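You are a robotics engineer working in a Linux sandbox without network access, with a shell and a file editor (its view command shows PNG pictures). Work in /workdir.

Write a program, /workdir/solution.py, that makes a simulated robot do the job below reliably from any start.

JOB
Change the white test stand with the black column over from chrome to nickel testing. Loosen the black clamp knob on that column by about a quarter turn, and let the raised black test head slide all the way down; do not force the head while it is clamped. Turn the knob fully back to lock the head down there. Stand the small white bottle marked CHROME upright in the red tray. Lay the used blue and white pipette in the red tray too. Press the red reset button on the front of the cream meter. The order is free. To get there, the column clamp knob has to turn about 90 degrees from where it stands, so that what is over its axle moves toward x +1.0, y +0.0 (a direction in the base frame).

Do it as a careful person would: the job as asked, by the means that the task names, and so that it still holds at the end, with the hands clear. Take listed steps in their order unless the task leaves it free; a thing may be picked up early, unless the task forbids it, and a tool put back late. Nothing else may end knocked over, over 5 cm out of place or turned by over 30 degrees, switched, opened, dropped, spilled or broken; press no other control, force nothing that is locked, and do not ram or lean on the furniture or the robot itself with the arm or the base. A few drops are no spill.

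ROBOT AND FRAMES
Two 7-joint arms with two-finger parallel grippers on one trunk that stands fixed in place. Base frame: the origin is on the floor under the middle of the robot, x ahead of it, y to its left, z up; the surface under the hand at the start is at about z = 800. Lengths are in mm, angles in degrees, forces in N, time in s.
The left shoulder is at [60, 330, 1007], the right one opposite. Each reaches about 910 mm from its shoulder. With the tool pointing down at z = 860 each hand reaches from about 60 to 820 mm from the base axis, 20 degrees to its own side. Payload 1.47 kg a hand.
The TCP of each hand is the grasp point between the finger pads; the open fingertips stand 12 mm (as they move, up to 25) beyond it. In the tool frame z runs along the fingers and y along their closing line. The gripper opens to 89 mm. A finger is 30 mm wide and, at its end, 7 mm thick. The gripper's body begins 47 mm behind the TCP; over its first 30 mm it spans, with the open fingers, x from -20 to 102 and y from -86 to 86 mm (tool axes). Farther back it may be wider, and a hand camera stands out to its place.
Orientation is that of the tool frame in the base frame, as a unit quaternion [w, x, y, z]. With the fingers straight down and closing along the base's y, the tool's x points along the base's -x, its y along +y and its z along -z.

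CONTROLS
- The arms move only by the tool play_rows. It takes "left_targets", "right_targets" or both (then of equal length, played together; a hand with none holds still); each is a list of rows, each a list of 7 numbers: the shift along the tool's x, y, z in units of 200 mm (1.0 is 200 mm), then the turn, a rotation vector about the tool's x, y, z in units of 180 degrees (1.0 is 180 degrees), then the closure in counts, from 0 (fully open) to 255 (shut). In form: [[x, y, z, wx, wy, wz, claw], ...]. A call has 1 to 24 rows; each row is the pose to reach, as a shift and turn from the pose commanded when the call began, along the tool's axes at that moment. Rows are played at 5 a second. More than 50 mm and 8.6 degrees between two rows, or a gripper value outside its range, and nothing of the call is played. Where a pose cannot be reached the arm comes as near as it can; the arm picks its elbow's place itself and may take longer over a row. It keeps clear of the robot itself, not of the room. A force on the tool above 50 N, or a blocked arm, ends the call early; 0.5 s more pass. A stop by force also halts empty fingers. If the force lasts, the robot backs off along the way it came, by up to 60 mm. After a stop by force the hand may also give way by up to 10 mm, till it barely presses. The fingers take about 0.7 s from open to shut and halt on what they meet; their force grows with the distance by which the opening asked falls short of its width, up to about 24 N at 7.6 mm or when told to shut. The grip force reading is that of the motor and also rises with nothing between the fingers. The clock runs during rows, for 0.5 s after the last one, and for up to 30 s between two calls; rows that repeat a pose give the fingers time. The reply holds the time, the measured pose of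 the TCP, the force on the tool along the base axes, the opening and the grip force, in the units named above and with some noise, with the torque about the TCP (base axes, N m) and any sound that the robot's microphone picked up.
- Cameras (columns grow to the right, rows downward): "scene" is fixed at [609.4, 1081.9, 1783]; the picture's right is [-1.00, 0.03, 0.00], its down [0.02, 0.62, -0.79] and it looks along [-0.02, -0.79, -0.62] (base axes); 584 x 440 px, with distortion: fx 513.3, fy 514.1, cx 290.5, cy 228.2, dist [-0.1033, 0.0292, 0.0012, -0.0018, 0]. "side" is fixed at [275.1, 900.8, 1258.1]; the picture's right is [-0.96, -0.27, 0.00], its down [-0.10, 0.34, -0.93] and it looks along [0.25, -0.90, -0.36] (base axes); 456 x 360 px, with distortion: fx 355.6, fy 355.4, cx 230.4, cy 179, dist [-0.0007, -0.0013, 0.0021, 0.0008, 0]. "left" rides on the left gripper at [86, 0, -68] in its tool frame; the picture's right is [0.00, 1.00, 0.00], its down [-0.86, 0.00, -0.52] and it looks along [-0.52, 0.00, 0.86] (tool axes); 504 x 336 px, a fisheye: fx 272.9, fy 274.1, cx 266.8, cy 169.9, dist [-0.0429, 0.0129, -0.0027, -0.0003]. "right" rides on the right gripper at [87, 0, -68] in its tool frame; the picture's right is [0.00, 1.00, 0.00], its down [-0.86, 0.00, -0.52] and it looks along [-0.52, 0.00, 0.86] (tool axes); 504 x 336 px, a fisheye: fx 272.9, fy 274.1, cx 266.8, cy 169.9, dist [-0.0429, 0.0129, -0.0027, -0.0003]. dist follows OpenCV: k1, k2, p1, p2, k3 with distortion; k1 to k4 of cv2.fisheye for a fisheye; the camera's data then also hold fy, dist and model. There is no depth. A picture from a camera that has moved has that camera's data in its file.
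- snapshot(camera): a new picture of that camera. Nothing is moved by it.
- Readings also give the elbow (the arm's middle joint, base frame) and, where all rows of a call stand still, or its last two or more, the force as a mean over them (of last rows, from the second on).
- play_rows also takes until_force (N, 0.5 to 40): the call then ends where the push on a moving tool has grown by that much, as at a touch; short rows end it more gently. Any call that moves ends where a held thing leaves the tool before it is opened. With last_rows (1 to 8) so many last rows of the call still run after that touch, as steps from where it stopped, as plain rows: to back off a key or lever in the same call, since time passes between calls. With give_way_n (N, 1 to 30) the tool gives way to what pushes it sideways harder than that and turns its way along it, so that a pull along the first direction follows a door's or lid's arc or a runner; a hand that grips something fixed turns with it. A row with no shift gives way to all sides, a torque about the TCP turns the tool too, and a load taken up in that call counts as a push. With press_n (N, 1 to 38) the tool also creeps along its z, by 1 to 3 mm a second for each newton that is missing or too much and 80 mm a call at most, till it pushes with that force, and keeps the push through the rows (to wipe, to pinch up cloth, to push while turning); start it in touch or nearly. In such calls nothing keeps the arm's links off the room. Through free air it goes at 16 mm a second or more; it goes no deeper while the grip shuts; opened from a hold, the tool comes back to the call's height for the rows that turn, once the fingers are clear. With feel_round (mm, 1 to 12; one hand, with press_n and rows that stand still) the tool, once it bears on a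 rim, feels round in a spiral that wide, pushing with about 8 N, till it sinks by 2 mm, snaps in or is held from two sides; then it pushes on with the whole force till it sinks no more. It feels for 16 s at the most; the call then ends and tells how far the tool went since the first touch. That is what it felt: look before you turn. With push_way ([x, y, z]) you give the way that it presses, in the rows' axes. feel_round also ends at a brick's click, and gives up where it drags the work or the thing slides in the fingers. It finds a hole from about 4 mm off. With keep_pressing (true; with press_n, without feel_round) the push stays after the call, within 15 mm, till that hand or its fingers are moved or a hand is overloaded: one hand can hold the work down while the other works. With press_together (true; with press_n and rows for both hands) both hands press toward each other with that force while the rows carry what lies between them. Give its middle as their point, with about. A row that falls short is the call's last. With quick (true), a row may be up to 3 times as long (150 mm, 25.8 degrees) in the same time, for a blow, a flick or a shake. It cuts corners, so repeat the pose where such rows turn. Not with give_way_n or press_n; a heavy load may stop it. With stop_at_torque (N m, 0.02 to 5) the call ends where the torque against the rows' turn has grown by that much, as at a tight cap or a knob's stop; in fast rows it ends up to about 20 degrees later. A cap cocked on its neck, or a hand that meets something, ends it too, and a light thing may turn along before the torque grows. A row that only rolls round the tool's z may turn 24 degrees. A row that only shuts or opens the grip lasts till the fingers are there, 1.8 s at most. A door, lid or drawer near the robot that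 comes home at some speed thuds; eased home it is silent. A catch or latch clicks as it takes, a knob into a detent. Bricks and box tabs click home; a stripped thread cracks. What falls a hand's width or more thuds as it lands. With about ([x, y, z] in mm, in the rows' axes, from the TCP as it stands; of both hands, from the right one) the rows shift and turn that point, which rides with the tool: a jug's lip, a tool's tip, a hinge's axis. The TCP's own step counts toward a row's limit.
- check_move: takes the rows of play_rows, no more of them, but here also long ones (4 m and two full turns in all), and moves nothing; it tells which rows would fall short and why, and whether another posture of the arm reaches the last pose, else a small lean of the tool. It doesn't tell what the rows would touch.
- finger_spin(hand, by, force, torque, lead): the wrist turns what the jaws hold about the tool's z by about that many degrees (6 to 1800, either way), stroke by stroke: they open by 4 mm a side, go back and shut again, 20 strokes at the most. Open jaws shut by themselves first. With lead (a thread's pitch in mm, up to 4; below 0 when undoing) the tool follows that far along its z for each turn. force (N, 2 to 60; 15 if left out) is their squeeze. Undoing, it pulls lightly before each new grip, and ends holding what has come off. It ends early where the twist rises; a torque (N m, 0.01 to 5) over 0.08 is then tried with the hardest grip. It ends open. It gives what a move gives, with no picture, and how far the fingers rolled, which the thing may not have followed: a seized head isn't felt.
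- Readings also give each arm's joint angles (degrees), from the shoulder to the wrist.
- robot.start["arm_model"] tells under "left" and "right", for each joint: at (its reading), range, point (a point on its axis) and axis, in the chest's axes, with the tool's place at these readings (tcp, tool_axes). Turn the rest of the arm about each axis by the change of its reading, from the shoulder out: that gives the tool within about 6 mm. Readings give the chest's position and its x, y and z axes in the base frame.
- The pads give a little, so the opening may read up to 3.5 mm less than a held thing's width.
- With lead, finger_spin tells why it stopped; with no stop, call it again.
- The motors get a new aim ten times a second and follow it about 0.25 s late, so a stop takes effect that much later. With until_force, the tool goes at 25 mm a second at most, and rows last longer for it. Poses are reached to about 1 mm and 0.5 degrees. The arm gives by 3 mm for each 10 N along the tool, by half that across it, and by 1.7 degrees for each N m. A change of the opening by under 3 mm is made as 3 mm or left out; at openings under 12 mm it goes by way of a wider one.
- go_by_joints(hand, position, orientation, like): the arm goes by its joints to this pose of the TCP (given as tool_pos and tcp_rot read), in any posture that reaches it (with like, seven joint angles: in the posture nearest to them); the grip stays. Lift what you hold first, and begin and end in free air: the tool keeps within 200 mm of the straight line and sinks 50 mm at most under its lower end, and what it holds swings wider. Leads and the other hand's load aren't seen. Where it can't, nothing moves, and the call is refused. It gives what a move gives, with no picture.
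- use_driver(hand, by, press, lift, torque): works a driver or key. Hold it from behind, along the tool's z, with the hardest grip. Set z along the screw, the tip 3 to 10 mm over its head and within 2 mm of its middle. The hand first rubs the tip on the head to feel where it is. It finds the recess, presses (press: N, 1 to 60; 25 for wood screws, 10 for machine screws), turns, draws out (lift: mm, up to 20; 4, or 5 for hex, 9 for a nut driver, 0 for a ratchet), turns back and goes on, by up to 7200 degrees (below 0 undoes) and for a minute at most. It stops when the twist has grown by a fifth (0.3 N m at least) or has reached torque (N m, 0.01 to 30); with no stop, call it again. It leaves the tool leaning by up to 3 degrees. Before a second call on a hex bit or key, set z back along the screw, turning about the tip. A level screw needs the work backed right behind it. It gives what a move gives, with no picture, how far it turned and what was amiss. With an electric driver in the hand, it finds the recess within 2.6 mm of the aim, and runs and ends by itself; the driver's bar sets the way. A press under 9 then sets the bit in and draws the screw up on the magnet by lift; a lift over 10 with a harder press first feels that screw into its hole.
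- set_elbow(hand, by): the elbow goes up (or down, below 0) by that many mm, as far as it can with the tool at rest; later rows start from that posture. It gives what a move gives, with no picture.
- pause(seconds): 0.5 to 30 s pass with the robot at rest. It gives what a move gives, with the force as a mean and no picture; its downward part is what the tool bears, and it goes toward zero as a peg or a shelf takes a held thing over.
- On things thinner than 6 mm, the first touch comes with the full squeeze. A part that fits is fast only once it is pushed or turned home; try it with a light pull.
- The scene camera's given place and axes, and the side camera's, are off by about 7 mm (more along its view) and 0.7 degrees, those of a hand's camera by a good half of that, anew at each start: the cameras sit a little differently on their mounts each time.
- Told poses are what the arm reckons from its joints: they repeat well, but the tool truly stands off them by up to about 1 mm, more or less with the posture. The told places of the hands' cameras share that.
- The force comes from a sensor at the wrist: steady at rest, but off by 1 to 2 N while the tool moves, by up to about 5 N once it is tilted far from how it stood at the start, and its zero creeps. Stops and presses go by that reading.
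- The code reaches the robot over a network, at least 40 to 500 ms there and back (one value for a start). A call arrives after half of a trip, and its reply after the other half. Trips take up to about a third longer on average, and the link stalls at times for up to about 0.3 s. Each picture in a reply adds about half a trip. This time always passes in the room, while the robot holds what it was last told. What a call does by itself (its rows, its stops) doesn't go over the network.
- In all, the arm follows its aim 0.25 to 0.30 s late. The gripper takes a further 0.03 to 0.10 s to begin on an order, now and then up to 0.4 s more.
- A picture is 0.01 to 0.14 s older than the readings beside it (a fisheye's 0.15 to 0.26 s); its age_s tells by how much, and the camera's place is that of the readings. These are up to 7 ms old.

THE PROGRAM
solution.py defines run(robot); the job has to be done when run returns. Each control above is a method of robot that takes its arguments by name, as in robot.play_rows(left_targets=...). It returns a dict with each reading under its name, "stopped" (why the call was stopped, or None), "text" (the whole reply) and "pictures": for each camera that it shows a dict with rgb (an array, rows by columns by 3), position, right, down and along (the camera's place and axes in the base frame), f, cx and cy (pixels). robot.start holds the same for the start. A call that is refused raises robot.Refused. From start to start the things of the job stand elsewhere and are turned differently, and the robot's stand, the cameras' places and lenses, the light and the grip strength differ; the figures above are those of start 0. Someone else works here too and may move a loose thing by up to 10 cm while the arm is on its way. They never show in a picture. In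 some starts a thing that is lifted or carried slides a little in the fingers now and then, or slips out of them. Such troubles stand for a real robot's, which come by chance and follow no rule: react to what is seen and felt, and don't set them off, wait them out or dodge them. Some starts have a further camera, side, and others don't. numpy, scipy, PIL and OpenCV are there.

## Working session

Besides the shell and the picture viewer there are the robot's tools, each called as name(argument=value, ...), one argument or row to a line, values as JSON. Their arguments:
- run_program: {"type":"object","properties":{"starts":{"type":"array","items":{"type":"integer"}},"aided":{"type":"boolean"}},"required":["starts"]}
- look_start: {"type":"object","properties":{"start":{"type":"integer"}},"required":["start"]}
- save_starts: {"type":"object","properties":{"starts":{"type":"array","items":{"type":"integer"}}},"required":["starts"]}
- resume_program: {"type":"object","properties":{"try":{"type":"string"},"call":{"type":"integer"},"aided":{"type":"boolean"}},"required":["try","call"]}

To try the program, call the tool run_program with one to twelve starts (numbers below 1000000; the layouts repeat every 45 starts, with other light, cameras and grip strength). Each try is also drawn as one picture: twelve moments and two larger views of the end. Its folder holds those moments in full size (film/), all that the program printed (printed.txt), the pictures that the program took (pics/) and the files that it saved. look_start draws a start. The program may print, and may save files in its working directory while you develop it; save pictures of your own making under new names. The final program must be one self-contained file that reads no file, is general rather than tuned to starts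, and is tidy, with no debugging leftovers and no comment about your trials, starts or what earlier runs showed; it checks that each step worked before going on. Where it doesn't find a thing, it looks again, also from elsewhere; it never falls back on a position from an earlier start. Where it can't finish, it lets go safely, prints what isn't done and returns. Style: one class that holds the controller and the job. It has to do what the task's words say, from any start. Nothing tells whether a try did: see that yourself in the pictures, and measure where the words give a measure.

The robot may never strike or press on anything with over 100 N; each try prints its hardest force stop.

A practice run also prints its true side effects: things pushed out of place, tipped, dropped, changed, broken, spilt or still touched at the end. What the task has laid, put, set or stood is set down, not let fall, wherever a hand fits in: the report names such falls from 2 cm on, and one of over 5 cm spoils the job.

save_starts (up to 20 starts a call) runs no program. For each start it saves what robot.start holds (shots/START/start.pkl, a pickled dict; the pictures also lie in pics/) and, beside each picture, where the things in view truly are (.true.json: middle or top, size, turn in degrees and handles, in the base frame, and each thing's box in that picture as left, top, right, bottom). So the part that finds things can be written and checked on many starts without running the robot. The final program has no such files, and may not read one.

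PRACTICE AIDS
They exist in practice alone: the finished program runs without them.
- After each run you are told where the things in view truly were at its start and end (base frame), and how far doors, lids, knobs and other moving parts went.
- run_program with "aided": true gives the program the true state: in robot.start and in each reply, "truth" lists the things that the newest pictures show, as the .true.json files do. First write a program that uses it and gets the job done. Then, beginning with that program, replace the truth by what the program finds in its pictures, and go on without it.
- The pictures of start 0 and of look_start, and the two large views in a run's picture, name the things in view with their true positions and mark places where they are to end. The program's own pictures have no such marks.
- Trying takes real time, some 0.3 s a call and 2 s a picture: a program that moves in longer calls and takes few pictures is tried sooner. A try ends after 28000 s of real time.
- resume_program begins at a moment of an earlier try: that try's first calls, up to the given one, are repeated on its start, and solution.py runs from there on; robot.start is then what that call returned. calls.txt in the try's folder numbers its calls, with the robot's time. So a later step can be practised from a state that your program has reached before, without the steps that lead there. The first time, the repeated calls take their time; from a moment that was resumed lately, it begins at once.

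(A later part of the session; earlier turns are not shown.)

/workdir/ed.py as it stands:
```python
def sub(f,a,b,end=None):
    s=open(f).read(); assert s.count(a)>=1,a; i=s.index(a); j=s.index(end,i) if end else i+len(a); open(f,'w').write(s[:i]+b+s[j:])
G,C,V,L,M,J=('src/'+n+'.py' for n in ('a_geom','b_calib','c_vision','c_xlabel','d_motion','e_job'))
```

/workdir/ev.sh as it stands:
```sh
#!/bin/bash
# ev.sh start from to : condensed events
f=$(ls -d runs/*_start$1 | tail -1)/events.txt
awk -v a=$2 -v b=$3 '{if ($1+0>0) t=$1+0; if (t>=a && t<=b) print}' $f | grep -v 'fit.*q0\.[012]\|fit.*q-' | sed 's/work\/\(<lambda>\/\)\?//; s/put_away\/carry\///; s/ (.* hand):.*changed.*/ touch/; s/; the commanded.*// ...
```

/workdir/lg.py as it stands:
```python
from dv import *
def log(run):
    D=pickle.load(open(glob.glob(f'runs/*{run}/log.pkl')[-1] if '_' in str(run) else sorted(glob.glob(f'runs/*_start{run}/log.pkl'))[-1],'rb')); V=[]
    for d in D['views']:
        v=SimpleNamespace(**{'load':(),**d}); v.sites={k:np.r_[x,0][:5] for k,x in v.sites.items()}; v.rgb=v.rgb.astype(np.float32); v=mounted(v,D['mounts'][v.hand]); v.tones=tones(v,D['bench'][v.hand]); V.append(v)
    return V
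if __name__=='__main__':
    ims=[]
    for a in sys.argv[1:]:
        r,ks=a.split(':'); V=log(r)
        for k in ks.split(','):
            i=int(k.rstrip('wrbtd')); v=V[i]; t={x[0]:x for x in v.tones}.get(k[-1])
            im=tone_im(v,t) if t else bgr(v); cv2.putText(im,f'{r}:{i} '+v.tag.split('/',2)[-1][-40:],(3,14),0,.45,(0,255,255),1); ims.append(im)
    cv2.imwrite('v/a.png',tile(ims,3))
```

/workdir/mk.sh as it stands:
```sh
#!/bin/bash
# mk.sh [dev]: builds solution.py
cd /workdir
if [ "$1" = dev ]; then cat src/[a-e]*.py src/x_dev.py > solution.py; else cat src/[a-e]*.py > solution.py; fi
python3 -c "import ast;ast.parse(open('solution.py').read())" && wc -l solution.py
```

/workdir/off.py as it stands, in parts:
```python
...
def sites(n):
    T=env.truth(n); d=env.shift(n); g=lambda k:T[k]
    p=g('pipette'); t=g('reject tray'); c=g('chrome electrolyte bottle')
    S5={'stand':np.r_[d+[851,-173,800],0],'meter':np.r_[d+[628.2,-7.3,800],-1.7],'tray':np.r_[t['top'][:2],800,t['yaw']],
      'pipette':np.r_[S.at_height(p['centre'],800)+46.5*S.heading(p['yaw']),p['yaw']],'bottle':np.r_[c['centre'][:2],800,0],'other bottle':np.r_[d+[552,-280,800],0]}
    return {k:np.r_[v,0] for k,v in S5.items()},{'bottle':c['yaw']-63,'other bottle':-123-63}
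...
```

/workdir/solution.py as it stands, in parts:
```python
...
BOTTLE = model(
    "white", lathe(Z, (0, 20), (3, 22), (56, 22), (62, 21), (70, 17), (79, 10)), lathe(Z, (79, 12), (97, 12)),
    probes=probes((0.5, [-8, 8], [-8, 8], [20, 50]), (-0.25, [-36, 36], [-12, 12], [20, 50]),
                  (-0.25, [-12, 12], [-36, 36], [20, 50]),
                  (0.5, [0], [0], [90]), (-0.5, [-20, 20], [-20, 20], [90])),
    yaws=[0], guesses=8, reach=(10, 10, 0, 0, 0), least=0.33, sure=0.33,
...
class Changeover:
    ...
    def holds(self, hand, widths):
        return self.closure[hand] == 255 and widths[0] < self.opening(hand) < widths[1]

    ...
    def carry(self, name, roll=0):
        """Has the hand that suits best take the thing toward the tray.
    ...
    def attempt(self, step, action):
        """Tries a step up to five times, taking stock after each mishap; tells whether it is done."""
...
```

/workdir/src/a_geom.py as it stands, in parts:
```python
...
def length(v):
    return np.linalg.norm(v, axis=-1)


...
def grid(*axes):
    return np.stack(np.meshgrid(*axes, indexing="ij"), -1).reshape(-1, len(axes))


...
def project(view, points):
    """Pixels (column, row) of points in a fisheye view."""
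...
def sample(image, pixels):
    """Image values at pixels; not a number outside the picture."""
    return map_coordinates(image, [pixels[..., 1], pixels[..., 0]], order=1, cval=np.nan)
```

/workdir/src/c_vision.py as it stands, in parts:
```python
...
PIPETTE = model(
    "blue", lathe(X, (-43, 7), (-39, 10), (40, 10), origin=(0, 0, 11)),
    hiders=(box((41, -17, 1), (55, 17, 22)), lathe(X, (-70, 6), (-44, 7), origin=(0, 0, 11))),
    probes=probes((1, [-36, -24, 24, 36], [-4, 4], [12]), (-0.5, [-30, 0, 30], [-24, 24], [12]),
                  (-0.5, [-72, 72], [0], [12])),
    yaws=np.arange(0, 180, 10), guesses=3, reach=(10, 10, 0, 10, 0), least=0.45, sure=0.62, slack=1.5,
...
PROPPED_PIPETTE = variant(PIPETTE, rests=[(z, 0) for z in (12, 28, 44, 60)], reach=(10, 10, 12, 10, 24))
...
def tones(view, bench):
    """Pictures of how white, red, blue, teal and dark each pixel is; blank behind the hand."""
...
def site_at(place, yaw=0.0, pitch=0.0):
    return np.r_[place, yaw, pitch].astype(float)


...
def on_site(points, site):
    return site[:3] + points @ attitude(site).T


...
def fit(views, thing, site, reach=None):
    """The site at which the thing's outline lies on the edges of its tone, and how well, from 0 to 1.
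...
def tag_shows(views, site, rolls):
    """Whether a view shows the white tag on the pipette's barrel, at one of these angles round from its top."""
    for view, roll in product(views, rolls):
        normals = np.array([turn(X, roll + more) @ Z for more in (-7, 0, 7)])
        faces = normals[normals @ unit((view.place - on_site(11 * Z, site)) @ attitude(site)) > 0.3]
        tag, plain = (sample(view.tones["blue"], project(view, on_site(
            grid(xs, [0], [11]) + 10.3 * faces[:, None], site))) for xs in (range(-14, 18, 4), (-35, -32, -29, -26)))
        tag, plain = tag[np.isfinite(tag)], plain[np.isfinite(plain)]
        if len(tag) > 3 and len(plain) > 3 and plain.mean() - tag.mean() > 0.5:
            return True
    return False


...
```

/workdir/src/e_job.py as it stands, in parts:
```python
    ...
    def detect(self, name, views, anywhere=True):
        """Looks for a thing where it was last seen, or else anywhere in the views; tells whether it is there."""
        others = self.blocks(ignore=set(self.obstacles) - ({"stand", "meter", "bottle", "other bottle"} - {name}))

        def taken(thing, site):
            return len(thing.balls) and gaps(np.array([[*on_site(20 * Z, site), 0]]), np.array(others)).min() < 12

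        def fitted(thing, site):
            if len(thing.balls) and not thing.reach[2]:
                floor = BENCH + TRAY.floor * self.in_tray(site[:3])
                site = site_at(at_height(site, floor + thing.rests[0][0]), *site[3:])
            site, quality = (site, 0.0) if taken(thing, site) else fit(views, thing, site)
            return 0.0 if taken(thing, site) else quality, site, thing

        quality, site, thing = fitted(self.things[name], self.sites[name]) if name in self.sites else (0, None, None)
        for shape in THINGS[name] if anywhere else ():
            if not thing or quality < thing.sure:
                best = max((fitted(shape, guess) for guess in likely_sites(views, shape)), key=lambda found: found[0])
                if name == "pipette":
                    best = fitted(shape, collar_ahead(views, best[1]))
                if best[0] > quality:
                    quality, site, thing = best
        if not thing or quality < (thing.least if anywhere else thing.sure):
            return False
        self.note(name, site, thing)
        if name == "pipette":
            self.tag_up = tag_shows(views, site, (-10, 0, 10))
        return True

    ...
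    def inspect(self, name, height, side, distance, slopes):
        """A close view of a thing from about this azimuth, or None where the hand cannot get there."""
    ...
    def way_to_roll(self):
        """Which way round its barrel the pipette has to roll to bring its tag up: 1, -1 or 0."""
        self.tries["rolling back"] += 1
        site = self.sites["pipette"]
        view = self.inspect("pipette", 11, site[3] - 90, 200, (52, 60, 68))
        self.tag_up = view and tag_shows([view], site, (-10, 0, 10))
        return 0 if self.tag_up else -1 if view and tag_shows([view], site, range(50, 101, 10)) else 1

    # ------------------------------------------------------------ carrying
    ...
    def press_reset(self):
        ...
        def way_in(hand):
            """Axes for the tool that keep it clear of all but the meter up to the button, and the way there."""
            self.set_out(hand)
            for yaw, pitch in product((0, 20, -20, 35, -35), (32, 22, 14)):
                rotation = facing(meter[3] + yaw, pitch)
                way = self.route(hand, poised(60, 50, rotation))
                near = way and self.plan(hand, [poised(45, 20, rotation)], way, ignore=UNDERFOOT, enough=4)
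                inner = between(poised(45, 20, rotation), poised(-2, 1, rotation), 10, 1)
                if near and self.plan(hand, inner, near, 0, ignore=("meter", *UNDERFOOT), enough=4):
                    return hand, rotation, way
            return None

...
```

```bash
cd /workdir; ./ev.sh 76 70 400 | grep -v 'fit n[79]' | head -90
```

```text
 73.5 follow r 15 [ 360.2 -199.9 1150.5] F [ 0. -0.1 0.1] w 89.0 
 78.1 follow r 12 [ 170.6 -401.1 1150.1] F [-0.1 0.2 0.1] w 89.0 
 81.6 follow l 12 [ 360.3 200.4 1150.5] F [-0.4 0.2 -0.2] w 89.0 
 83.3 grip l 1 [ 360.2 200.5 1150.5] F [-0.5 0.2 -0.1] w 29.4 
 87.4 follow l 15 [397.5 -90.9 916.9] F [-0.5 -0.3 0.3] w 29.4 
 87.4 look 9 left get_ready/carry/pick/close_in/locate [397.5 -90.9 916.9]
 fit n1 [405.2 -96. 800. 64.6 0. ] q0.84
 88.9 follow l 1 [396.6 -92.4 907.3] F [-0.3 -0.1 0.4] w 29.4 
 91.0 feel l 6 [396.3 -91.6 885.6] F [-0.4 0. 0.3] w 29.4 
 91.0 look 10 left get_ready/carry/pick/close_in/locate [396.3 -91.6 885.6]
 93.4 follow l 5 [ 396.3 -91.3 1020.5] F [-0.1 -0.1 0.2] w 29.4 
 93.4 look 11 left get_ready/carry/pick/close_in/locate [ 396.3 -91.3 1020.5]
 fit n1 [ 471.9 -148.6 800. 89.9 0. ] q0.57
 fit n1 [ 471.8 -148.5 800. 90. 0. ] q0.57
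 fit n1 [ 471.9 -148.6 800. 89.9 0. ] q0.57
 fit n1 [ 468.1 -151.5 806.7 80.2 17.1] q0.62
 fit n1 [ 455.3 -153.8 832. 72.6 30.3] q0.49
 fit n1 [ 467.5 -151.6 807.7 79.5 18.3] q0.62
 fit n1 [ 466.7 -151.8 809.2 78.9 19.4] q0.63
 99.0 follow l 13 [ 359.9 200.8 1148.4] F [-0.3 -0.1 -0.1] w 29.4 
 102.5 follow l 12 [ 170.2 400.2 1150.2] F [ 0. -0.1 0. ] w 29.4 
 106.0 follow r 12 [ 359.7 -199.7 1150.8] F [-0.2 -0.1 0. ] w 89.0 
 107.8 grip r 1 [ 359.7 -199.8 1150.7] F [-0.1 0.1 0.1] w 29.4 
 111.6 follow r 11 [ 459.3 -139.5 924.4] F [0.9 0.6 0. ] w 29.4 
 111.6 look 12 right get_ready/carry/pick/close_in/locate [ 459.3 -139.5 924.4]
 fit n1 [ 471.1 -146.3 802.7 90.8 -4.8] q0.93
 115.5 follow r 11 [ 359.2 -200.4 1149.6] F [0. 0. 0.2] w 29.4 
 119.0 follow r 12 [ 170.8 -399.9 1149.8] F [-0.1 0. 0.1] w 29.4 
 122.5 follow l 12 [ 361. 201. 1149.7] F [-0.3 0.2 0.1] w 29.4 
 127.2 follow l 18 [ 464.6 -148.9 918.2] F [-0.4 -0.4 0.3] w 29.4 
 127.2 look 13 left get_ready/carry/pick/close_in/locate [ 464.6 -148.9 918.2]
 fit n1 [ 471.2 -151.6 805.3 89.2 5.1] q0.91
 130.4 follow l 8 [ 464.9 -148.6 921.5] F [-0.4 -0.5 0.1] w 29.4 
 130.4 look 14 left get_ready/carry/pick/close_in/locate [ 464.9 -148.6 921.5]
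 fit n1 [ 470.8 -149. 806.8 89. 7.1] q0.85
 132.1 follow l 1 [ 464.8 -145.2 911.6] F [-0.4 -0.2 0.3] w 29.4 
 134.0 feel l 5 [ 464.9 -145.5 891.8] F [-0.5 -0.4 0.2] w 29.4 
 134.0 look 15 left get_ready/carry/pick/close_in/locate [ 464.9 -145.5 891.8]
 fit n1 [ 471.3 -150.5 804.5 89.1 4.9] q0.91
 137.1 feel l 9 [ 465. -148. 859.3] F [-0.6 -0.3 0.4] w 29.4 
 137.1 look 16 left get_ready/carry/pick/close_in/locate [ 465. -148. 859.3]
 fit n1 [ 472.5 -152.6 799.6 85.7 15.9] q0.76
 139.7 follow l 5 [ 464.3 -147.7 921.7] F [-0.3 -0.4 0.2] w 29.4 
 139.7 look 17 left get_ready/carry/pick/close_in/locate [ 464.3 -147.7 921.7]
 fit n1 [ 470.9 -150.9 806.5 89.1 5.9] q0.88
 142.8 follow l 7 [ 465.1 -147.9 922.4] F [-0.6 -0.3 0.2] w 29.4 
 142.8 look 18 left get_ready/carry/pick/close_in/locate [ 465.1 -147.9 922.4]
 fit n1 [ 470.7 -148.5 807. 89.1 7.9] q0.81
 144.6 follow l 1 [ 464.3 -144.5 912.3] F [-0.7 -0.4 0. ] w 29.4 
 146.7 feel l 6 [ 464.6 -143.7 891.8] F [-0.4 -0.3 0.2] w 29.4 
 146.7 look 19 left get_ready/carry/pick/close_in/locate [ 464.6 -143.7 891.8]
 fit n1 [ 471.1 -150.3 804.9 89. 5.4] q0.90
 149.7 feel l 9 [ 464.8 -147.8 860.2] F [-0.3 -0.4 0.2] w 29.4 
 149.7 look 20 left get_ready/carry/pick/close_in/locate [ 464.8 -147.8 860.2]
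 fit n1 [ 472.4 -152.3 799.6 85.8 16.4] q0.74
 152.2 follow l 5 [ 465.2 -147.2 922.7] F [-0.4 -0.4 0.2] w 29.4 
 152.2 look 21 left get_ready/carry/pick/close_in/locate [ 465.2 -147.2 922.7]
 fit n1 [ 470.9 -148.8 806.5 89. 6.7] q0.83
 157.3 follow l 18 [ 360.3 200.1 1149.2] F [-0.3 -0.1 0. ] w 29.4 
 161.8 follow l 12 [ 169.4 399.7 1150.2] F [-0.4 -0.3 0.1] w 29.4 
 163.5 grip l 1 [ 169.5 399.6 1150.1] F [-0.3 -0.2 0.2] w 88.3 
 165.2 grip r 1 [ 170.5 -399.6 1150. ] F [0. 0. 0.2] w 88.3 
```

```bash
cd /workdir; ./ev.sh 61 75 470 | grep -v 'fit n[79]' | grep -v 'follow . [0-9]* \[ \?\(3[56]\|1[67]\)[0-9.]* *-\?[1-4][09][0-9.]* 11' | cut -c1-120 | head -190
```

```text
 81.9 grip l 1 [ 359.6 199.3 1149.4] F [-0.1 -0.2 0.3] w 29.6 
 86.0 follow l 15 [430. -77.6 916. ] F [-1. -0.6 0.9] w 29.6 
 86.0 look 9 left get_ready/carry/pick/close_in/locate [430. -77.6 916. ]
 fit n1 [415.3 -94. 800. 201.4 0. ] q0.89
 87.5 follow l 1 [432.6 -77.1 906.3] F [-1.2 -0.8 1.2] w 29.6 
 89.5 feel l 6 [432.5 -77.8 885.6] F [-1.1 -0.6 0.9] w 29.6 
 89.5 look 10 left get_ready/carry/pick/close_in/locate [432.5 -77.8 885.6]
 fit n1 [416.1 -93.8 800. 201.5 0. ] q0.90
 92.1 feel l 8 [433.3 -76.4 855.7] F [-1.2 -0.4 0.9] w 29.6 
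 92.1 look 11 left get_ready/carry/pick/close_in/locate [433.3 -76.4 855.7]
 fit n1 [415.4 -93.9 800. 201.7 0. ] q0.78
 94.6 feel l 7 [432.6 -76.9 831.1] F [-0.9 -0.6 1.5] w 29.6 stopped in row 8 touch
 96.2 grip l 1 [432.6 -76.9 831.1] F [-1. -0.5 1.1] w 20.8 
 98.9 follow l 8 [432.8 -76.5 924.7] F [-1. -0.4 0. ] w 20.8 
 104.1 follow l 22 [435. 5.2 984.8] F [-1.7 0. 0.9] w 20.8 
 106.1 follow l 5 [435.8 14.2 920.2] F [-1.5 -0.2 1. ] w 20.8 
 107.3 follow l 1 [436.2 14.3 926.6] F [-1.6 -0.6 0.7] w 20.8 
 111.3 feel l 16 [435.2 14.3 849.8] F [-1.4 -0.7 0.8] w 20.8 
 114.7 feel l 19 [436.5 13.9 834.4] F [-1.4 -0.6 3.1] w 20.8 stopped in row 14 touch
 116.1 grip l 1 [436.2 14.2 834. ] F [-1.3 -0.6 1.5] w 29.9 
 117.5 follow l 2 [436. 22.5 842.5] F [-1.4 -0.5 1.4] w 29.9 
 119.8 follow l 6 [436. 13.8 926.5] F [-1.7 -0.4 1.3] w 29.9 
 119.8 look 12 left get_ready/carry/put/locate [436. 13.8 926.5]
 fit n1 [458.7 -0.5 800. 3.7 0. ] q0.84
 136.8 follow r 22 [ 448.5 -51.4 1037.4] F [ 0. -0.1 -0.5] w 88.9 
 139.2 follow r 7 [460.4 -30.1 910.3] F [-0.3 0.2 0.1] w 88.9 
 139.2 look 13 right attempt/put_away/way_to_roll/way_to_roll/inspect [460.4 -30.1 910.3]
 144.3 follow r 22 [ 385.6 -156.6 1117.4] F [ 0.4 0. -0.5] w 88.9 
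 146.7 ROLL -1
 158.1 follow l 17 [459. -10.8 917.8] F [ 1.1 1.1 -0.8] w 29.9 
 158.1 look 14 left attempt/pick/close_in/locate [459. -10.8 917.8]
 fit n1 [458.7 1.2 800. 6. 0. ] q0.75
 159.4 follow l 1 [459.8 -8.4 908.5] F [ 0.9 1.3 -0.3] w 29.9 
 161.5 feel l 6 [459.5 -8.3 885. ] F [ 1.1 0.9 -0.5] w 29.9 
 161.5 look 15 left attempt/pick/close_in/locate [459.5 -8.3 885. ]
 fit n1 [458.3 1.1 800. 6.2 0. ] q0.75
 164.0 feel l 8 [459.5 -8.5 855.5] F [ 0.7 1. -0.7] w 29.9 
 164.0 look 16 left attempt/pick/close_in/locate [459.5 -8.5 855.5]
 fit n1 [457.7 1. 800. 6.4 0. ] q0.72
 166.4 feel l 7 [458.8 -8.8 830.9] F [1.3 0.9 0.2] w 29.9 
 167.8 grip l 1 [458.8 -8.7 830.8] F [ 1.3 1.4 -0.6] w 20.8 
 170.4 follow l 8 [458.6 -7.8 925.2] F [ 1.1 1.2 -1.3] w 20.8 
 174.7 follow l 16 [490.2 319.7 922.8] F [-0.9 -0.9 0.2] w 20.8 
 174.7 look 17 left attempt/put/bring/locate [490.2 319.7 922.8]
 fit n1 [483.2 286.5 800. 83.5 0. ] q0.61
 176.9 follow l 4 [ 489.8 320.1 1020.2] F [-1.2 -1. 0.2] w 20.8 
 176.9 look 18 left attempt/put/bring/locate [ 489.8 320.1 1020.2]
 fit n1 [483.4 286.8 800. 84.4 0. ] q0.80
 fit n1 [483.3 286.9 800. 84.3 0. ] q0.79
 fit n1 [483.4 286.8 800. 84.4 0. ] q0.80
 179.7 follow l 7 [490.4 319.4 923.1] F [-1. -1. 0.1] w 20.8 
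 180.9 follow l 1 [490.5 319.6 926.8] F [-1. -0.9 0.5] w 20.8 
 184.8 feel l 15 [490.7 319.3 854. ] F [-1. -1. 0.6] w 20.8 
 188.7 feel l 19 [490.5 319.2 832.9] F [-1.4 -0.6 1.1] w 20.8 stopped in row 17 touch
 190.1 grip l 1 [491.2 319.2 834.1] F [-0.7 -1.3 3.8] w 29.6 
 191.5 follow l 2 [483.7 324. 841.3] F [-0.9 -0.8 0.5] w 29.6 
 193.7 follow l 6 [489.9 320.1 926.6] F [-1.1 -0.8 0.7] w 29.6 
 193.7 look 19 left attempt/put/locate [489.9 320.1 926.6]
 fit n1 [497.6 315.7 804. 55.4 0. ] q0.74
 203.5 grip l 1 [ 359.9 200.2 1149.6] F [-0.3 -0.3 0. ] w 88.9 
 207.1 follow l 13 [522.1 299.6 915.4] F [0.1 0.4 0. ] w 88.9 
 207.1 look 20 left attempt/put_away/way_to_roll/way_to_roll/inspect [522.1 299.6 915.4]
 210.9 ROLL 1
 212.5 grip l 1 [ 359.4 199. 1149.3] F [-0.3 -0.1 0.4] w 30.4 
 217.7 follow l 22 [477.4 304.3 973.3] F [-0.7 -0.6 0.8] w 30.4 
 219.1 follow l 2 [476.7 302.5 920.3] F [-0.7 -0.6 0.7] w 30.4 
 219.1 look 21 left attempt/pick/close_in/locate [476.7 302.5 920.3]
 fit n1 [498.3 315.2 804. 55.5 0. ] q0.91
 220.6 follow l 1 [478.2 302.9 910.7] F [-0.4 -0.8 0.2] w 30.4 
 222.6 feel l 6 [478.4 301.6 889.6] F [-0.9 -0.8 0.6] w 30.4 
 222.6 look 22 left attempt/pick/close_in/locate [478.4 301.6 889.6]
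 fit n1 [498.7 315.6 804. 56.5 0. ] q0.82
 225.2 feel l 8 [478.3 303.3 859.2] F [-0.8 -1. 0.6] w 30.4 
 225.2 look 23 left attempt/pick/close_in/locate [478.3 303.3 859.2]
 fit n1 [497.3 315.2 804. 53.8 0. ] q0.80
 227.6 feel l 7 [476.9 302.1 835.1] F [-0.5 -0.4 1.9] w 30.4 
 229.0 grip l 1 [476.8 302.1 835.1] F [-0.9 -0.9 1. ] w 20.8 
 231.6 follow l 8 [476.2 303.3 924.6] F [-0.6 -0.8 -0.1] w 20.8 
 236.1 follow l 17 [436.6 -16.5 920.1] F [ 1.7 1.8 -1.8] w 20.8 
 237.3 follow l 1 [436.8 -16.7 926.9] F [ 1.9 1.8 -1.7] w 20.8 
 241.5 feel l 16 [435.6 -15.9 849.6] F [ 1.7 2. -1.7] w 20.8 
 244.7 feel l 19 [436.4 -16.3 834.5] F [1.9 2.3 0.1] w 20.8 stopped in row 13 touch
 246.1 grip l 1 [436.4 -16.3 834.4] F [ 1.8 2. -1.1] w 29.9 
 247.5 follow l 2 [436.4 -24.7 843.2] F [ 1.3 2.1 -1. ] w 29.9 
 249.8 follow l 6 [436.3 -16.3 927.1] F [ 1.6 1.9 -1.2] w 29.9 
 249.8 look 24 left attempt/put/locate [436.3 -16.3 927.1]
 fit n1 [458.4 -1.5 800. -2.8 0. ] q0.78
 267.7 follow r 22 [ 441. -58. 1041.1] F [ 0.4 0.6 -0.1] w 88.9 
 270.3 follow r 8 [457.7 -30.6 910.2] F [-0.1 0.1 0.1] w 88.9 
 270.3 look 25 right attempt/put_away/way_to_roll/way_to_roll/inspect [457.7 -30.6 910.2]
 275.5 follow r 22 [ 386.4 -153.4 1113.2] F [ 0.2 0.5 -0.4] w 88.9 
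 278.2 ROLL 1
 289.5 follow l 17 [457.9 7.5 916.6] F [-1.3 -0.4 1. ] w 29.9 
 289.5 look 26 left attempt/pick/close_in/locate [457.9 7.5 916.6]
 fit n1 [459.4 -3.3 800. -5.1 0. ] q0.81
 290.9 follow l 1 [460.3 6. 906.8] F [-0.9 -0.2 0.7] w 29.9 
 292.9 feel l 6 [460.4 6.7 885.4] F [-0.9 0. 1. ] w 29.9 
 292.9 look 27 left attempt/pick/close_in/locate [460.4 6.7 885.4]
 fit n1 [457.5 -2.9 800. -5.3 0. ] q0.81
 295.5 feel l 8 [457.6 6.8 855.5] F [-0.9 -0.3 0.9] w 29.9 
 295.5 look 28 left attempt/pick/close_in/locate [457.6 6.8 855.5]
 fit n1 [457.2 -3. 800. -6.1 0. ] q0.68
 297.9 feel l 7 [458.9 6.5 831. ] F [-1.8 0. 3.1] w 29.9 
 299.3 grip l 1 [458.8 6.5 830.9] F [-1.4 -0.1 0.9] w 20.8 
 301.9 follow l 8 [459.2 6.4 924.4] F [-1. -0.3 0.1] w 20.8 
 306.2 follow l 16 [483.2 251.5 926.2] F [ 0.7 0.3 -1.3] w 20.8 
 306.2 look 29 left attempt/put/bring/locate [483.2 251.5 926.2]
 fit n1 [480.5 288.4 800. 85.3 0. ] q0.68
 308.2 follow l 4 [ 483. 251.8 1019.4] F [ 0.3 0.3 -1.4] w 20.8 
 308.2 look 30 left attempt/put/bring/locate [ 483. 251.8 1019.4]
 fit n1 [481.4 289.1 800. 84.3 0. ] q0.76
 fit n1 [481.4 289.1 800. 84.3 0. ] q0.76
 fit n1 [481.4 289.1 800. 84.3 0. ] q0.76
 311.1 follow l 7 [484.1 250.8 927. ] F [ 0.5 0.2 -1.5] w 20.8 
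 314.9 feel l 15 [484.3 252.1 853.7] F [ 0.6 0.2 -1.1] w 20.8 
 318.8 feel l 19 [484.5 251.8 832.9] F [ 0.6 0. -0.9] w 20.8 stopped in row 17 touch
 320.2 grip l 1 [485.4 251.8 834.3] F [1. 0.5 2. ] w 29.6 
 321.6 follow l 2 [476.8 248.6 841.4] F [ 0.9 0.2 -1. ] w 29.6 
 323.9 follow l 6 [483.7 250.4 927.1] F [ 0.4 0.6 -0.6] w 29.6 
 323.9 look 31 left attempt/put/locate [483.7 250.4 927.1]
 fit n1 [493.3 255.2 804. -67.3 0. ] q0.84
 339.9 follow r 19 [ 439.2 -278.5 898.6] F [0.1 0.1 0.2] w 88.9 
 339.9 look 32 right attempt/put_away/read_labels/read_from/inspect [ 439.2 -278.5 898.6]
 fit n1 [ 451.7 -278. 800. 0. 0. ] q0.63
 label np.float64(247.22323550643455))
 350.0 follow r 22 [ 426.9 -269.5 1048.9] F [0.1 0.7 0.3] w 88.9 
 353.2 follow r 11 [ 446.9 -289.9 898.8] F [-0.1 0. -0.3] w 88.9 
 353.2 look 33 right attempt/put_away/read_labels/read_from/inspect [ 446.9 -289.9 898.8]
 358.4 follow r 22 [ 392.1 -231.5 1100.9] F [ 0.4 0.3 -0.6] w 88.9 
 fit n1 [ 451.9 -278.4 800. 0. 0. ] q0.74
 label np.float64(-114.26125514112235))
 370.1 grip l 1 [ 360.2 200.6 1149.7] F [-0.1 0.3 -0.1] w 69.7 
 375.6 follow l 21 [ 451.2 -277.9 940.7] F [-1.8 -0.3 1. ] w 69.7 
 375.6 look 34 left attempt/pick/close_in/locate [ 451.2 -277.9 940.7]
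 fit n1 [ 451.4 -277.4 800. 0. 0. ] q0.34
 376.9 follow l 1 [ 451.5 -278. 930.8] F [-1.6 -0.5 1. ] w 69.7 
 379.0 feel l 6 [ 451.3 -277.8 910.3] F [-1.4 -0.9 1.1] w 69.7 
 379.0 look 35 left attempt/pick/close_in/locate [ 451.3 -277.8 910.3]
 fit n1 [ 451.4 -277.8 800. 0. 0. ] q0.36
 381.5 feel l 8 [ 451.8 -277.5 880.2] F [-1.4 -0.7 1.2] w 69.7 
 381.5 look 36 left attempt/pick/close_in/locate [ 451.8 -277.5 880.2]
 fit n1 [ 451.7 -277.6 800. 0. 0. ] q0.35
 384.0 feel l 7 [ 451.9 -276.9 854.8] F [-1.6 -0.5 1.2] w 69.7 
 385.6 grip l 1 [ 451.9 -276.9 855. ] F [-1.6 -0.4 1.2] w 43.7 
 388.2 follow l 8 [ 451.9 -277.1 939.9] F [-1.7 -0.9 0. ] w 43.7 
 388.2 look 37 left attempt/put/seen_hold [ 451.9 -277.1 939.9]
 394.1 follow l 19 [433.9 222.8 944.2] F [-0.3 0.1 -1.2] w 43.7 
 394.1 look 38 left attempt/put/bring/locate [433.9 222.8 944.2]
 fit n1 [478.8 287.9 800. 85. 0. ] q0.90
 394.1 look 39 left attempt/put/seen_hold [433.9 222.8 944.2]
 fit n1 [433. 223.2 893.7 40.1 -0.2] q0.81 SLIDE [-1.2 0.4 4.5 0. 0. ]
 398.3 feel l 15 [434.8 223.7 874.4] F [-0.5 -0.2 -0.9] w 43.7 
 401.5 feel l 19 [434.8 223.5 858.8] F [ 0. -0.2 0.4] w 43.7 stopped in row 13 touch
 402.9 grip l 1 [434.7 223.5 858.8] F [-0.1 -0.2 0.2] w 69.9 
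 404.3 follow l 2 [424.3 223.9 866. ] F [-0.2 0.1 -0.4] w 69.9 
 406.6 follow l 6 [434.5 223.1 943.9] F [-0.4 -0.3 0. ] w 69.9 
 406.6 look 40 left attempt/put/locate [434.5 223.1 943.9]
 fit n1 [434.9 223.9 804. 40. 0. ] q0.92
 424.4 follow r 16 [541.5 -4.2 928. ] F [0.4 0. 0. ] w 88.9 
 424.4 look 41 right attempt/press_reset [541.5 -4.2 928. ]
 425.9 follow r 2 [557.2 -4.6 897.6] F [ 0.2 -0.1 0.1] w 88.9 
 425.9 look 42 right attempt/press_reset [557.2 -4.6 897.6]
 fit n2 [620.8 -6.3 860.2 -1.8 0. ] q0.73
 427.9 grip r 1 [557. -4.6 897.7] F [ 0.1 0.1 -0.1] w 0.0 
 430.2 follow r 6 [595.5 -5.3 878.5] F [0.1 0.1 0.4] w 0.0 
 431.4 press_reset r 1 [596.3 -5.1 878.3] F [0.4 0. 0.5] w 0.0 
 432.6 press_reset r 1 [597.6 -4.8 878.6] F [ 0.8 -0.2 0.2] w 0.0 
 433.8 press_reset r 1 [597.6 -4.8 878.6] F [0.4 0. 0.1] w 0.0 
 435.1 press_reset r 1 [598.9 -5.8 878.4] F [0.3 0. 0.3] w 0.0 
 436.3 press_reset r 1 [600.1 -5.6 878.3] F [0. 0. 0.1] w 0.0 
 437.5 press_reset r 1 [600.8 -5.3 878.7] F [-0.7 0. 0.7] w 0.0 
 438.7 press_reset r 1 [601.3 -5.5 878.4] F [-1.1 -0.6 0.2] w 0.0 
 439.9 press_reset r 1 [601.8 -5.4 878.3] F [-1.5 -0.7 0. ] w 0.0 ['heard: click']
 441.1 follow r 1 [596.3 -5.2 878.6] F [0.2 0.1 0.2] w 0.0 
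 442.7 follow r 3 [556.7 -4.8 898. ] F [0.4 0.2 0.6] w 0.0 
 444.4 follow r 3 [542.1 -3.8 927.5] F [0.6 0.3 0.2] w 0.0 
 446.2 grip r 1 [542.2 -3.7 927.5] F [0.5 0.1 0.3] w 88.9 
 454.2 follow r 3 [ 721.7 -139. 1097.3] F [ 0.2 -0.1 0.3] w 88.9 
 454.2 look 43 right attempt/change_head/find_knob [ 721.7 -139. 1097.3]
 456.3 follow r 5 [ 798.6 -154.6 1051.5] F [ 0.4 -0.1 0. ] w 88.9 
 456.3 look 44 right attempt/change_head/find_knob [ 798.6 -154.6 1051.5]
 458.7 follow r 6 [ 781.5 -154.7 1006.9] F [0.2 0.1 0.1] w 88.9 
 458.7 look 45 right attempt/change_head/find_knob [ 781.5 -154.7 1006.9]
 fit n3 [ 850.8 -172.1 1006.1 -0.5 0. ] q0.83
 461.0 grip r 1 [ 781.5 -154.7 1007.2] F [0.3 0.1 0.1] w 40.3 
 462.2 follow r 1 [ 792. -154.7 1005. ] F [ 0.5 0.1 -0.1] w 40.0 
 464.6 follow r 7 [ 840.8 -162.9 1006.7] F [ 0.1 -0.1 0. ] w 40.0 
 466.2 grip r 1 [ 841.7 -162.8 1006.6] F [ 0. -0.2 0. ] w 23.1 
```

```bash
cd /workdir; export OMP_NUM_THREADS=1; python3 lg.py 025_start61:13,13b,20,25,25b,20b
```

```text
(no output)
```

View /workdir/v/a.png

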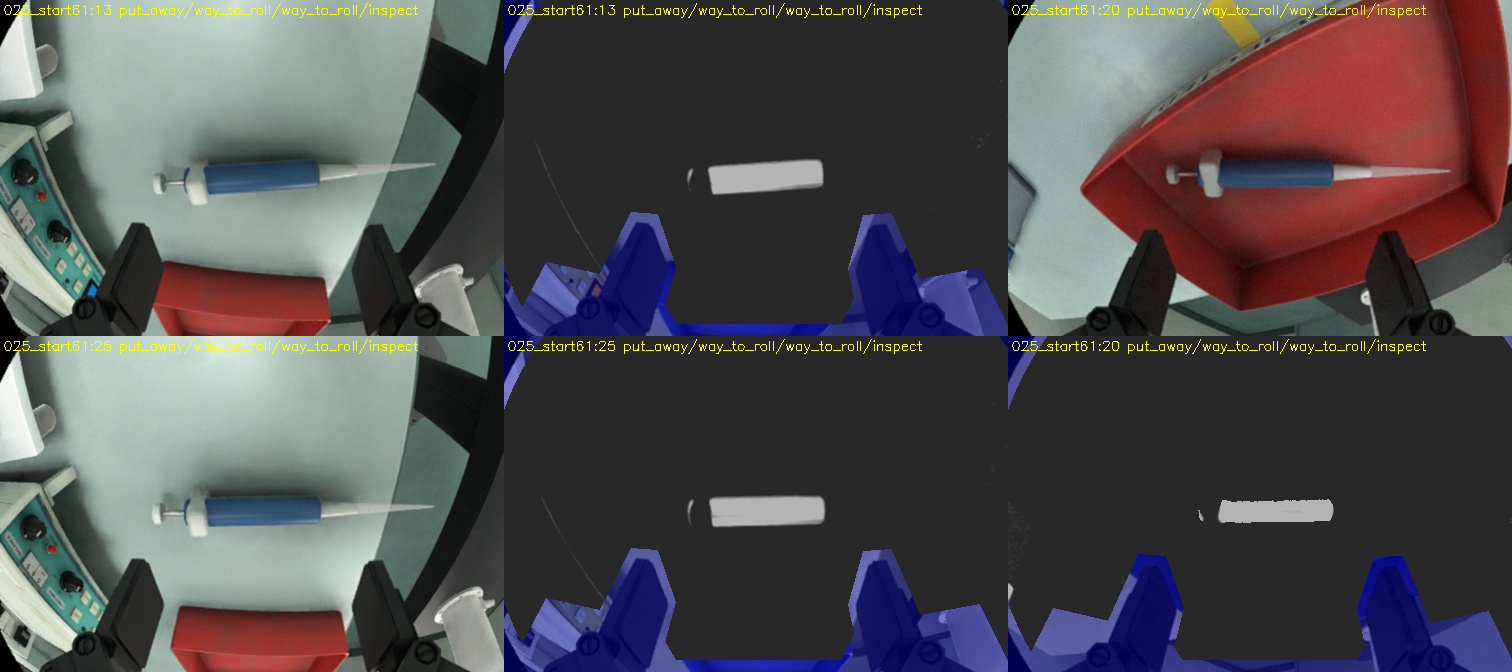

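```bash
cd /workdir; export OMP_NUM_THREADS=1; python3 - <<'E'
from ed import *
sub(V,'''        tag, plain = (sample(view.tones["blue"], project(view, on_site(''','''        blues = [sample(view.tones["blue"], project(view, on_site(grid(xs, [0], [11]) + 10.3 * faces[:, None], site)))
                 for xs in (range(-14, 18, 4), range(-35, -25, 3), range(25, 35, 3))]
        tag, *ends = (blue[np.isfinite(blue)] for blue in blues)
        if min(map(len, [tag, *ends])) > 3 and min(end.mean() for end in ends) - tag.mean() > 0.5:
''',end='            return True\n    return False')
sub(J,'''        site = self.sites["pipette"]
        view = self.inspect("pipette", 11, site[3] - 90, 200, (52, 60, 68))
        self.tag_up = view and tag_shows([view], site, (-10, 0, 10))
        return 0 if self.tag_up else -1 if view and tag_shows([view], site, range(50, 101, 10)) else 1
''','''        view = self.inspect("pipette", 11, self.sites["pipette"][3] - 90, 200, (52, 60, 68))
        if not view or not self.detect("pipette", [view], anywhere=False):
            return 1
        return 0 if self.tag_up else -1 if tag_shows([view], self.sites["pipette"], range(50, 101, 10)) else 1
''')
sub(J,'''        if not thing or quality < (thing.least if anywhere else thing.sure):
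            return False
''','''        if thing is PROPPED_PIPETTE:
            flat = fitted(PIPETTE, site_at(site[:3], site[3]))
            if flat[0] > max(quality - 0.1, PIPETTE.least if anywhere else PIPETTE.sure):
                quality, site, thing = flat
        if not thing or quality < (thing.least if anywhere else thing.sure):
            return False
''')
E
./mk.sh dev
cat > t15.py <<'E'
from lg import *
import glob,os,re
tot=Counter()
for d in sorted(glob.glob('runs/02[0-5]_*'))+sorted(glob.glob('runs/019_*')):
    if not os.path.exists(d+'/log.pkl'): continue
    V=log(os.path.basename(d)); out=[]
    for i,v in enumerate(V):
        if 'pipette' not in v.sites: continue
        if not (v.tag.endswith('way_to_roll/inspect') or v.tag.endswith('locate') or 'check_tray' in v.tag): continue
        s=v.sites['pipette']
        if length(s[:2]-v.tool[0][:2])>150: continue
        s,q=fit([v],PIPETTE,s)
        if q<.62: continue
        up=tag_shows([v],s,(-10,0,10))
        out.append(('U' if up else '-') if 'inspect' not in v.tag else '[%d:%s]'%(i,'U' if up else 'side' if tag_shows([v],s,range(50,101,10)) else 'no'))
    print(d,''.join(out))
E
python3 t15.py
```

```text
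1473 solution.py
runs/020_start61 U-U----
runs/020_start62 -UU-----[20:no]----[27:no]---UUUUUUUU
runs/020_start64 UUU-[15:no]---U--U
runs/021_start62 UUUU--U
runs/021_start64 UUUUU
runs/021_start66 UUUU
runs/022_start62 UUUUU
runs/022_start64 UUU
runs/023_start104 UUUU
runs/023_start109 UUUU
runs/024_start67 UUUUUUU
runs/024_start68 UUUUUUU
runs/024_start69 UUUUUU
runs/024_start70 UUUUUUU
runs/024_start72 UUUU--U
runs/024_start73 UUUUUUUUUUU
runs/024_start74 UUUUUUUU
runs/024_start76 UUUUUUU
runs/024_start77 UUUUUUUU
runs/024_start78 UUUUUUU
runs/025_start49 UUU
runs/025_start61 UUU-[13:no]--------[25:no]---U-UU
runs/025_start76 UU-UU--UU-
runs/019_start104 UUUU--U
runs/019_start58 UUUUUUU
runs/019_start60 UUU-----------------------
runs/019_start62 UUUU--U
runs/019_start63 UUUUUUUUUU
runs/019_start64 UUUU--U
runs/019_start65 UUUUUUU
runs/019_start66 UUUUUU
```

```bash
cd /workdir; python3 - <<'E'
from ed import *
sub(J,'''        if not view or not self.detect("pipette", [view], anywhere=False):
            return 1
        return 0 if self.tag_up else -1 if tag_shows([view], self.sites["pipette"], range(50, 101, 10)) else 1
''','''        if not view:
            return 1
        self.detect("pipette", [view], anywhere=False)
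        self.tag_up, on_side = (tag_shows([view], self.sites["pipette"], rolls)
                                for rolls in ((-10, 0, 10), range(50, 101, 10)))
        return 0 if self.tag_up else -1 if on_side else 1
''')
E
cat stage_rim.py; ./mk.sh dev; cat >> solution.py <<'E'
BOTTLE.holds = BOTTLE.holds[4:]
def stage(c):
    c.attempt('stage', lambda: c.carry('pipette', 1)); print('staged roll; tag up', c.tag_up)
E
sed -i 's/(0, 20, -20, 35, -35), (32, 22, 14))/(0, 20, -20, 35, -35), (22,))/' solution.py
```

```text
def stage(c):
    c.attempt('p', lambda: c.put_away('pipette')); c.read_labels()
    inside = 9 if c.sites['bottle'][1] < -400 else -9
    def put(hand, name, hold):
        c.lift(hand, name, hold); tray = c.sites['tray']
        spot = min((site_at(on_site((s * (132 - inside), y, 0), tray)) for s in (1, -1) for y in (25, -25)), key=lambda s: s[1] + .3 * s[0])
        c.move(hand, (at_height(spot, c.pose(hand)[0][2]), c.pose(hand)[1])); c.grip(hand, 80)
        c.let_go(hand); print('missing', c.take_stock(LOOSE_THINGS), c.sites['bottle'], c.things['bottle'] is BOTTLE)
    c.put = put; c.carry('bottle'); del c.put
    Changeover.press_reset = Changeover.change_head = lambda s: None
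1476 solution.py
```

run_program(
  starts=[49,76],
  aided=true,
)

```text
start 49: the program ran to its end; ended at 1929 s after 772 calls; force stops 0; side effects: chrome bottle tipped; chrome bottle was dropped, not set down; chrome electrolyte bottle was let fall 8 cm into its place; picture: runs/026_start49/film.png
truly, at the start (base frame, mm): column clamp knob middle [801.0, -74.0, 1007.0], turned to 0.0 degrees (shut 0.0, open 180.0); test head middle [720.0, -137.0, 1019.0], slid to 90.0 (shut 0.0, open 100.0); chrome electrolyte bottle middle [582.0, -420.0, 847.0], turned -128.0 degrees; reject tray top [490.0, 480.0, 804.0], turned 82.0 degrees; pipette middle [396.0, 60.0, 810.0], turned -127.0 degrees; bottle cap middle [502.0, -180.0, 888.0], turned -123.0 degrees; test cell middle [663.0, -154.0, 971.0], slid to -2.0 (shut -2.0, open 4.0); nickel electrolyte bottle middle [502.0, -180.0, 847.0], turned -123.0 degrees; pipette plunger middle [321.0, -39.0, 811.0], slid to -0.0 (shut 0.0, open 15.0); water beaker middle [490.0, -284.0, 831.0], turned -138.0 degrees; spanner middle [632.0, -129.0, 856.0], turned -82.0 degrees; list key middle [585.0, 163.0, 879.0], slid to -0.0 (shut 0.0, open 2.0); waste beaker middle [485.0, -346.0, 831.0], turned -140.0 degrees; rubber pad middle [625.0, -138.0, 845.0], turned -90.0 degrees; end point knob middle [575.0, 131.0, 863.0], turned to 0.0 degrees (shut -60.0, open 60.0); balance knob middle [574.0, 67.0, 865.0], turned to 0.0 degrees (shut -120.0, open 120.0)
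truly, at the end (base frame, mm): column clamp knob middle [801.0, -74.0, 913.0], turned to 0.0 degrees (shut 0.0, open 180.0); test head middle [720.0, -137.0, 925.0], slid to -4.1 (shut 0.0, open 100.0); chrome electrolyte bottle middle [551.0, -503.0, 821.0], turned 134.0 degrees; reject tray top [491.0, 480.0, 804.0], turned 82.0 degrees; pipette middle [484.0, 493.0, 814.0], turned -66.0 degrees; anvil middle [428.0, -650.0, 1129.0], slid to -0.0 (shut -30.0, open 35.0); diamond indenter middle [428.0, -650.0, 1256.0], slid to -0.0 (shut 0.0, open 5.0); handwheel middle [424.0, -650.0, 1009.0], turned to -0.0 degrees (shut -1350.0, open 1560.0)
truly, parts that move: column clamp knob turns from 0 (shut) to 180 (open) degrees: 0 at the start, 0 to 89.9 on the way, 0 at the end; test head slides from 0 (shut) to 100 (open) mm: 90 at the start, -4.1 to 90 on the way, -4.1 at the end; test cell slides from -2 (shut) to 4 (open) mm: -2 at the start, -2 to 4 on the way, 4 at the end; pipette plunger slides from 0 (shut) to 15 (open) mm: -0 at the start, -0 to -0 on the way, -0 at the end; list key slides from 0 (shut) to 2 (open) mm: -0 at the start, -0 to -0 on the way, -0 at the end; end point knob turns from -60 (shut) to 60 (open) degrees: 0 at the start, 0 to 0 on the way, 0 at the end; balance knob turns from -120 (shut) to 120 (open) degrees: 0 at the start, 0 to 0 on the way, 0 at the end; anvil slides from -30 (shut) to 35 (open) mm: -0 at the start, -0 to -0 on the way, -0 at the end
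staged roll; tag up False
Could not lay the pipette in the tray yet: the pipette is not in the tray
Could not stand the chrome bottle in the tray yet: the bottle slipped out of the fingers
Could not stand the chrome bottle in the tray yet: no hand can come at the bottle
Could not stand the chrome bottle in the tray yet: no hand can come at the bottle
Could not stand the chrome bottle in the tray yet: no hand can come at the bottle
Could not stand the chrome bottle in the tray yet: no hand can come at the bottle
Could not stand the chrome bottle in the tray yet: no hand can come at the bottle
Could not stand the chrome bottle in the tray yet: no hand can come at the bottle
Could not stand the chrome bottle in the tray yet: no hand can come at the bottle
Could not stand the chrome bottle in the tray yet: no hand can come at the bottle
Could not stand the chrome bottle in the tray yet: no hand can come at the bottle
Could not stand the chrome bottle in the tray yet: no hand can come at the bottle
Could not stand the chrome bottle in the tray yet: no hand can come at the bottle
Could not stand the chrome bottle in the tray yet: no hand can come at the bottle
Could not stand the chrome bottle in the tray yet: no hand can come at the bottle
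Could not stand the chrome bottle in the tray yet: no hand can come at the bottle
Not done: stand the chrome bottle in the tray

start 76: the program ran to its end; ended at 549 s after 266 calls; force stops 0; side effects: none; picture: runs/026_start76/film.png
truly, at the start (base frame, mm): column clamp knob middle [801.0, -124.0, 1007.0], turned to 0.0 degrees (shut 0.0, open 180.0); test head middle [720.0, -187.0, 1019.0], slid to 90.0 (shut 0.0, open 100.0); chrome electrolyte bottle middle [511.0, -493.0, 847.0], turned -127.0 degrees; reject tray top [393.0, 155.0, 804.0], turned 98.0 degrees; pipette middle [386.0, -138.0, 810.0], turned 65.0 degrees; bottle cap middle [502.0, -230.0, 888.0], turned -123.0 degrees; nickel electrolyte bottle middle [502.0, -230.0, 847.0], turned -123.0 degrees; test cell middle [663.0, -204.0, 971.0], slid to -2.0 (shut -2.0, open 4.0); water beaker middle [490.0, -334.0, 831.0], turned -138.0 degrees; pipette plunger middle [438.0, -26.0, 811.0], slid to -0.0 (shut 0.0, open 15.0); waste beaker middle [485.0, -396.0, 831.0], turned -140.0 degrees; reject tray middle [393.0, 155.0, 830.0], turned 98.0 degrees; spanner middle [632.0, -179.0, 856.0], turned -82.0 degrees; bottle cap middle [511.0, -493.0, 888.0], turned -127.0 degrees; rubber pad middle [625.0, -188.0, 845.0], turned -90.0 degrees
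truly, at the end (base frame, mm): column clamp knob middle [801.0, -124.0, 913.0], turned to 0.0 degrees (shut 0.0, open 180.0); test head middle [720.0, -187.0, 925.0], slid to -4.0 (shut 0.0, open 100.0); chrome electrolyte bottle middle [434.0, 92.0, 851.0], turned -45.0 degrees; reject tray top [396.0, 154.0, 804.0], turned 98.0 degrees; pipette middle [403.0, 169.0, 814.0], turned -111.0 degrees; reset button middle [574.0, 43.0, 860.0], slid to -0.0 (shut 0.0, open 2.0); anvil middle [428.0, -700.0, 1129.0], slid to -0.0 (shut -30.0, open 35.0); diamond indenter middle [428.0, -700.0, 1256.0], slid to -0.0 (shut 0.0, open 5.0); handwheel middle [424.0, -700.0, 1009.0], turned to -0.0 degrees (shut -1350.0, open 1560.0)
truly, parts that move: column clamp knob turns from 0 (shut) to 180 (open) degrees: 0 at the start, 0 to 89.7 on the way, 0 at the end; test head slides from 0 (shut) to 100 (open) mm: 90 at the start, -4.2 to 90 on the way, -4 at the end; test cell slides from -2 (shut) to 4 (open) mm: -2 at the start, -2 to 4 on the way, 4 at the end; pipette plunger slides from 0 (shut) to 15 (open) mm: -0 at the start, -0 to -0 on the way, -0 at the end; balance knob turns from -120 (shut) to 120 (open) degrees: 0 at the start, 0 to 0 on the way, 0 at the end; right tilt foot turns from 0 (shut) to 95 (open) degrees: -0 at the start, -0 to -0 on the way, -0 at the end; anvil slides from -30 (shut) to 35 (open) mm: -0 at the start, -0 to -0 on the way, -0 at the end; diamond indenter slides from 0 (shut) to 5 (open) mm: -0 at the start, -0 to -0 on the way, -0 at the end
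staged roll; tag up False
Could not stand the chrome bottle in the tray yet: the bottle could not be brought to a place
The changeover is done.
```

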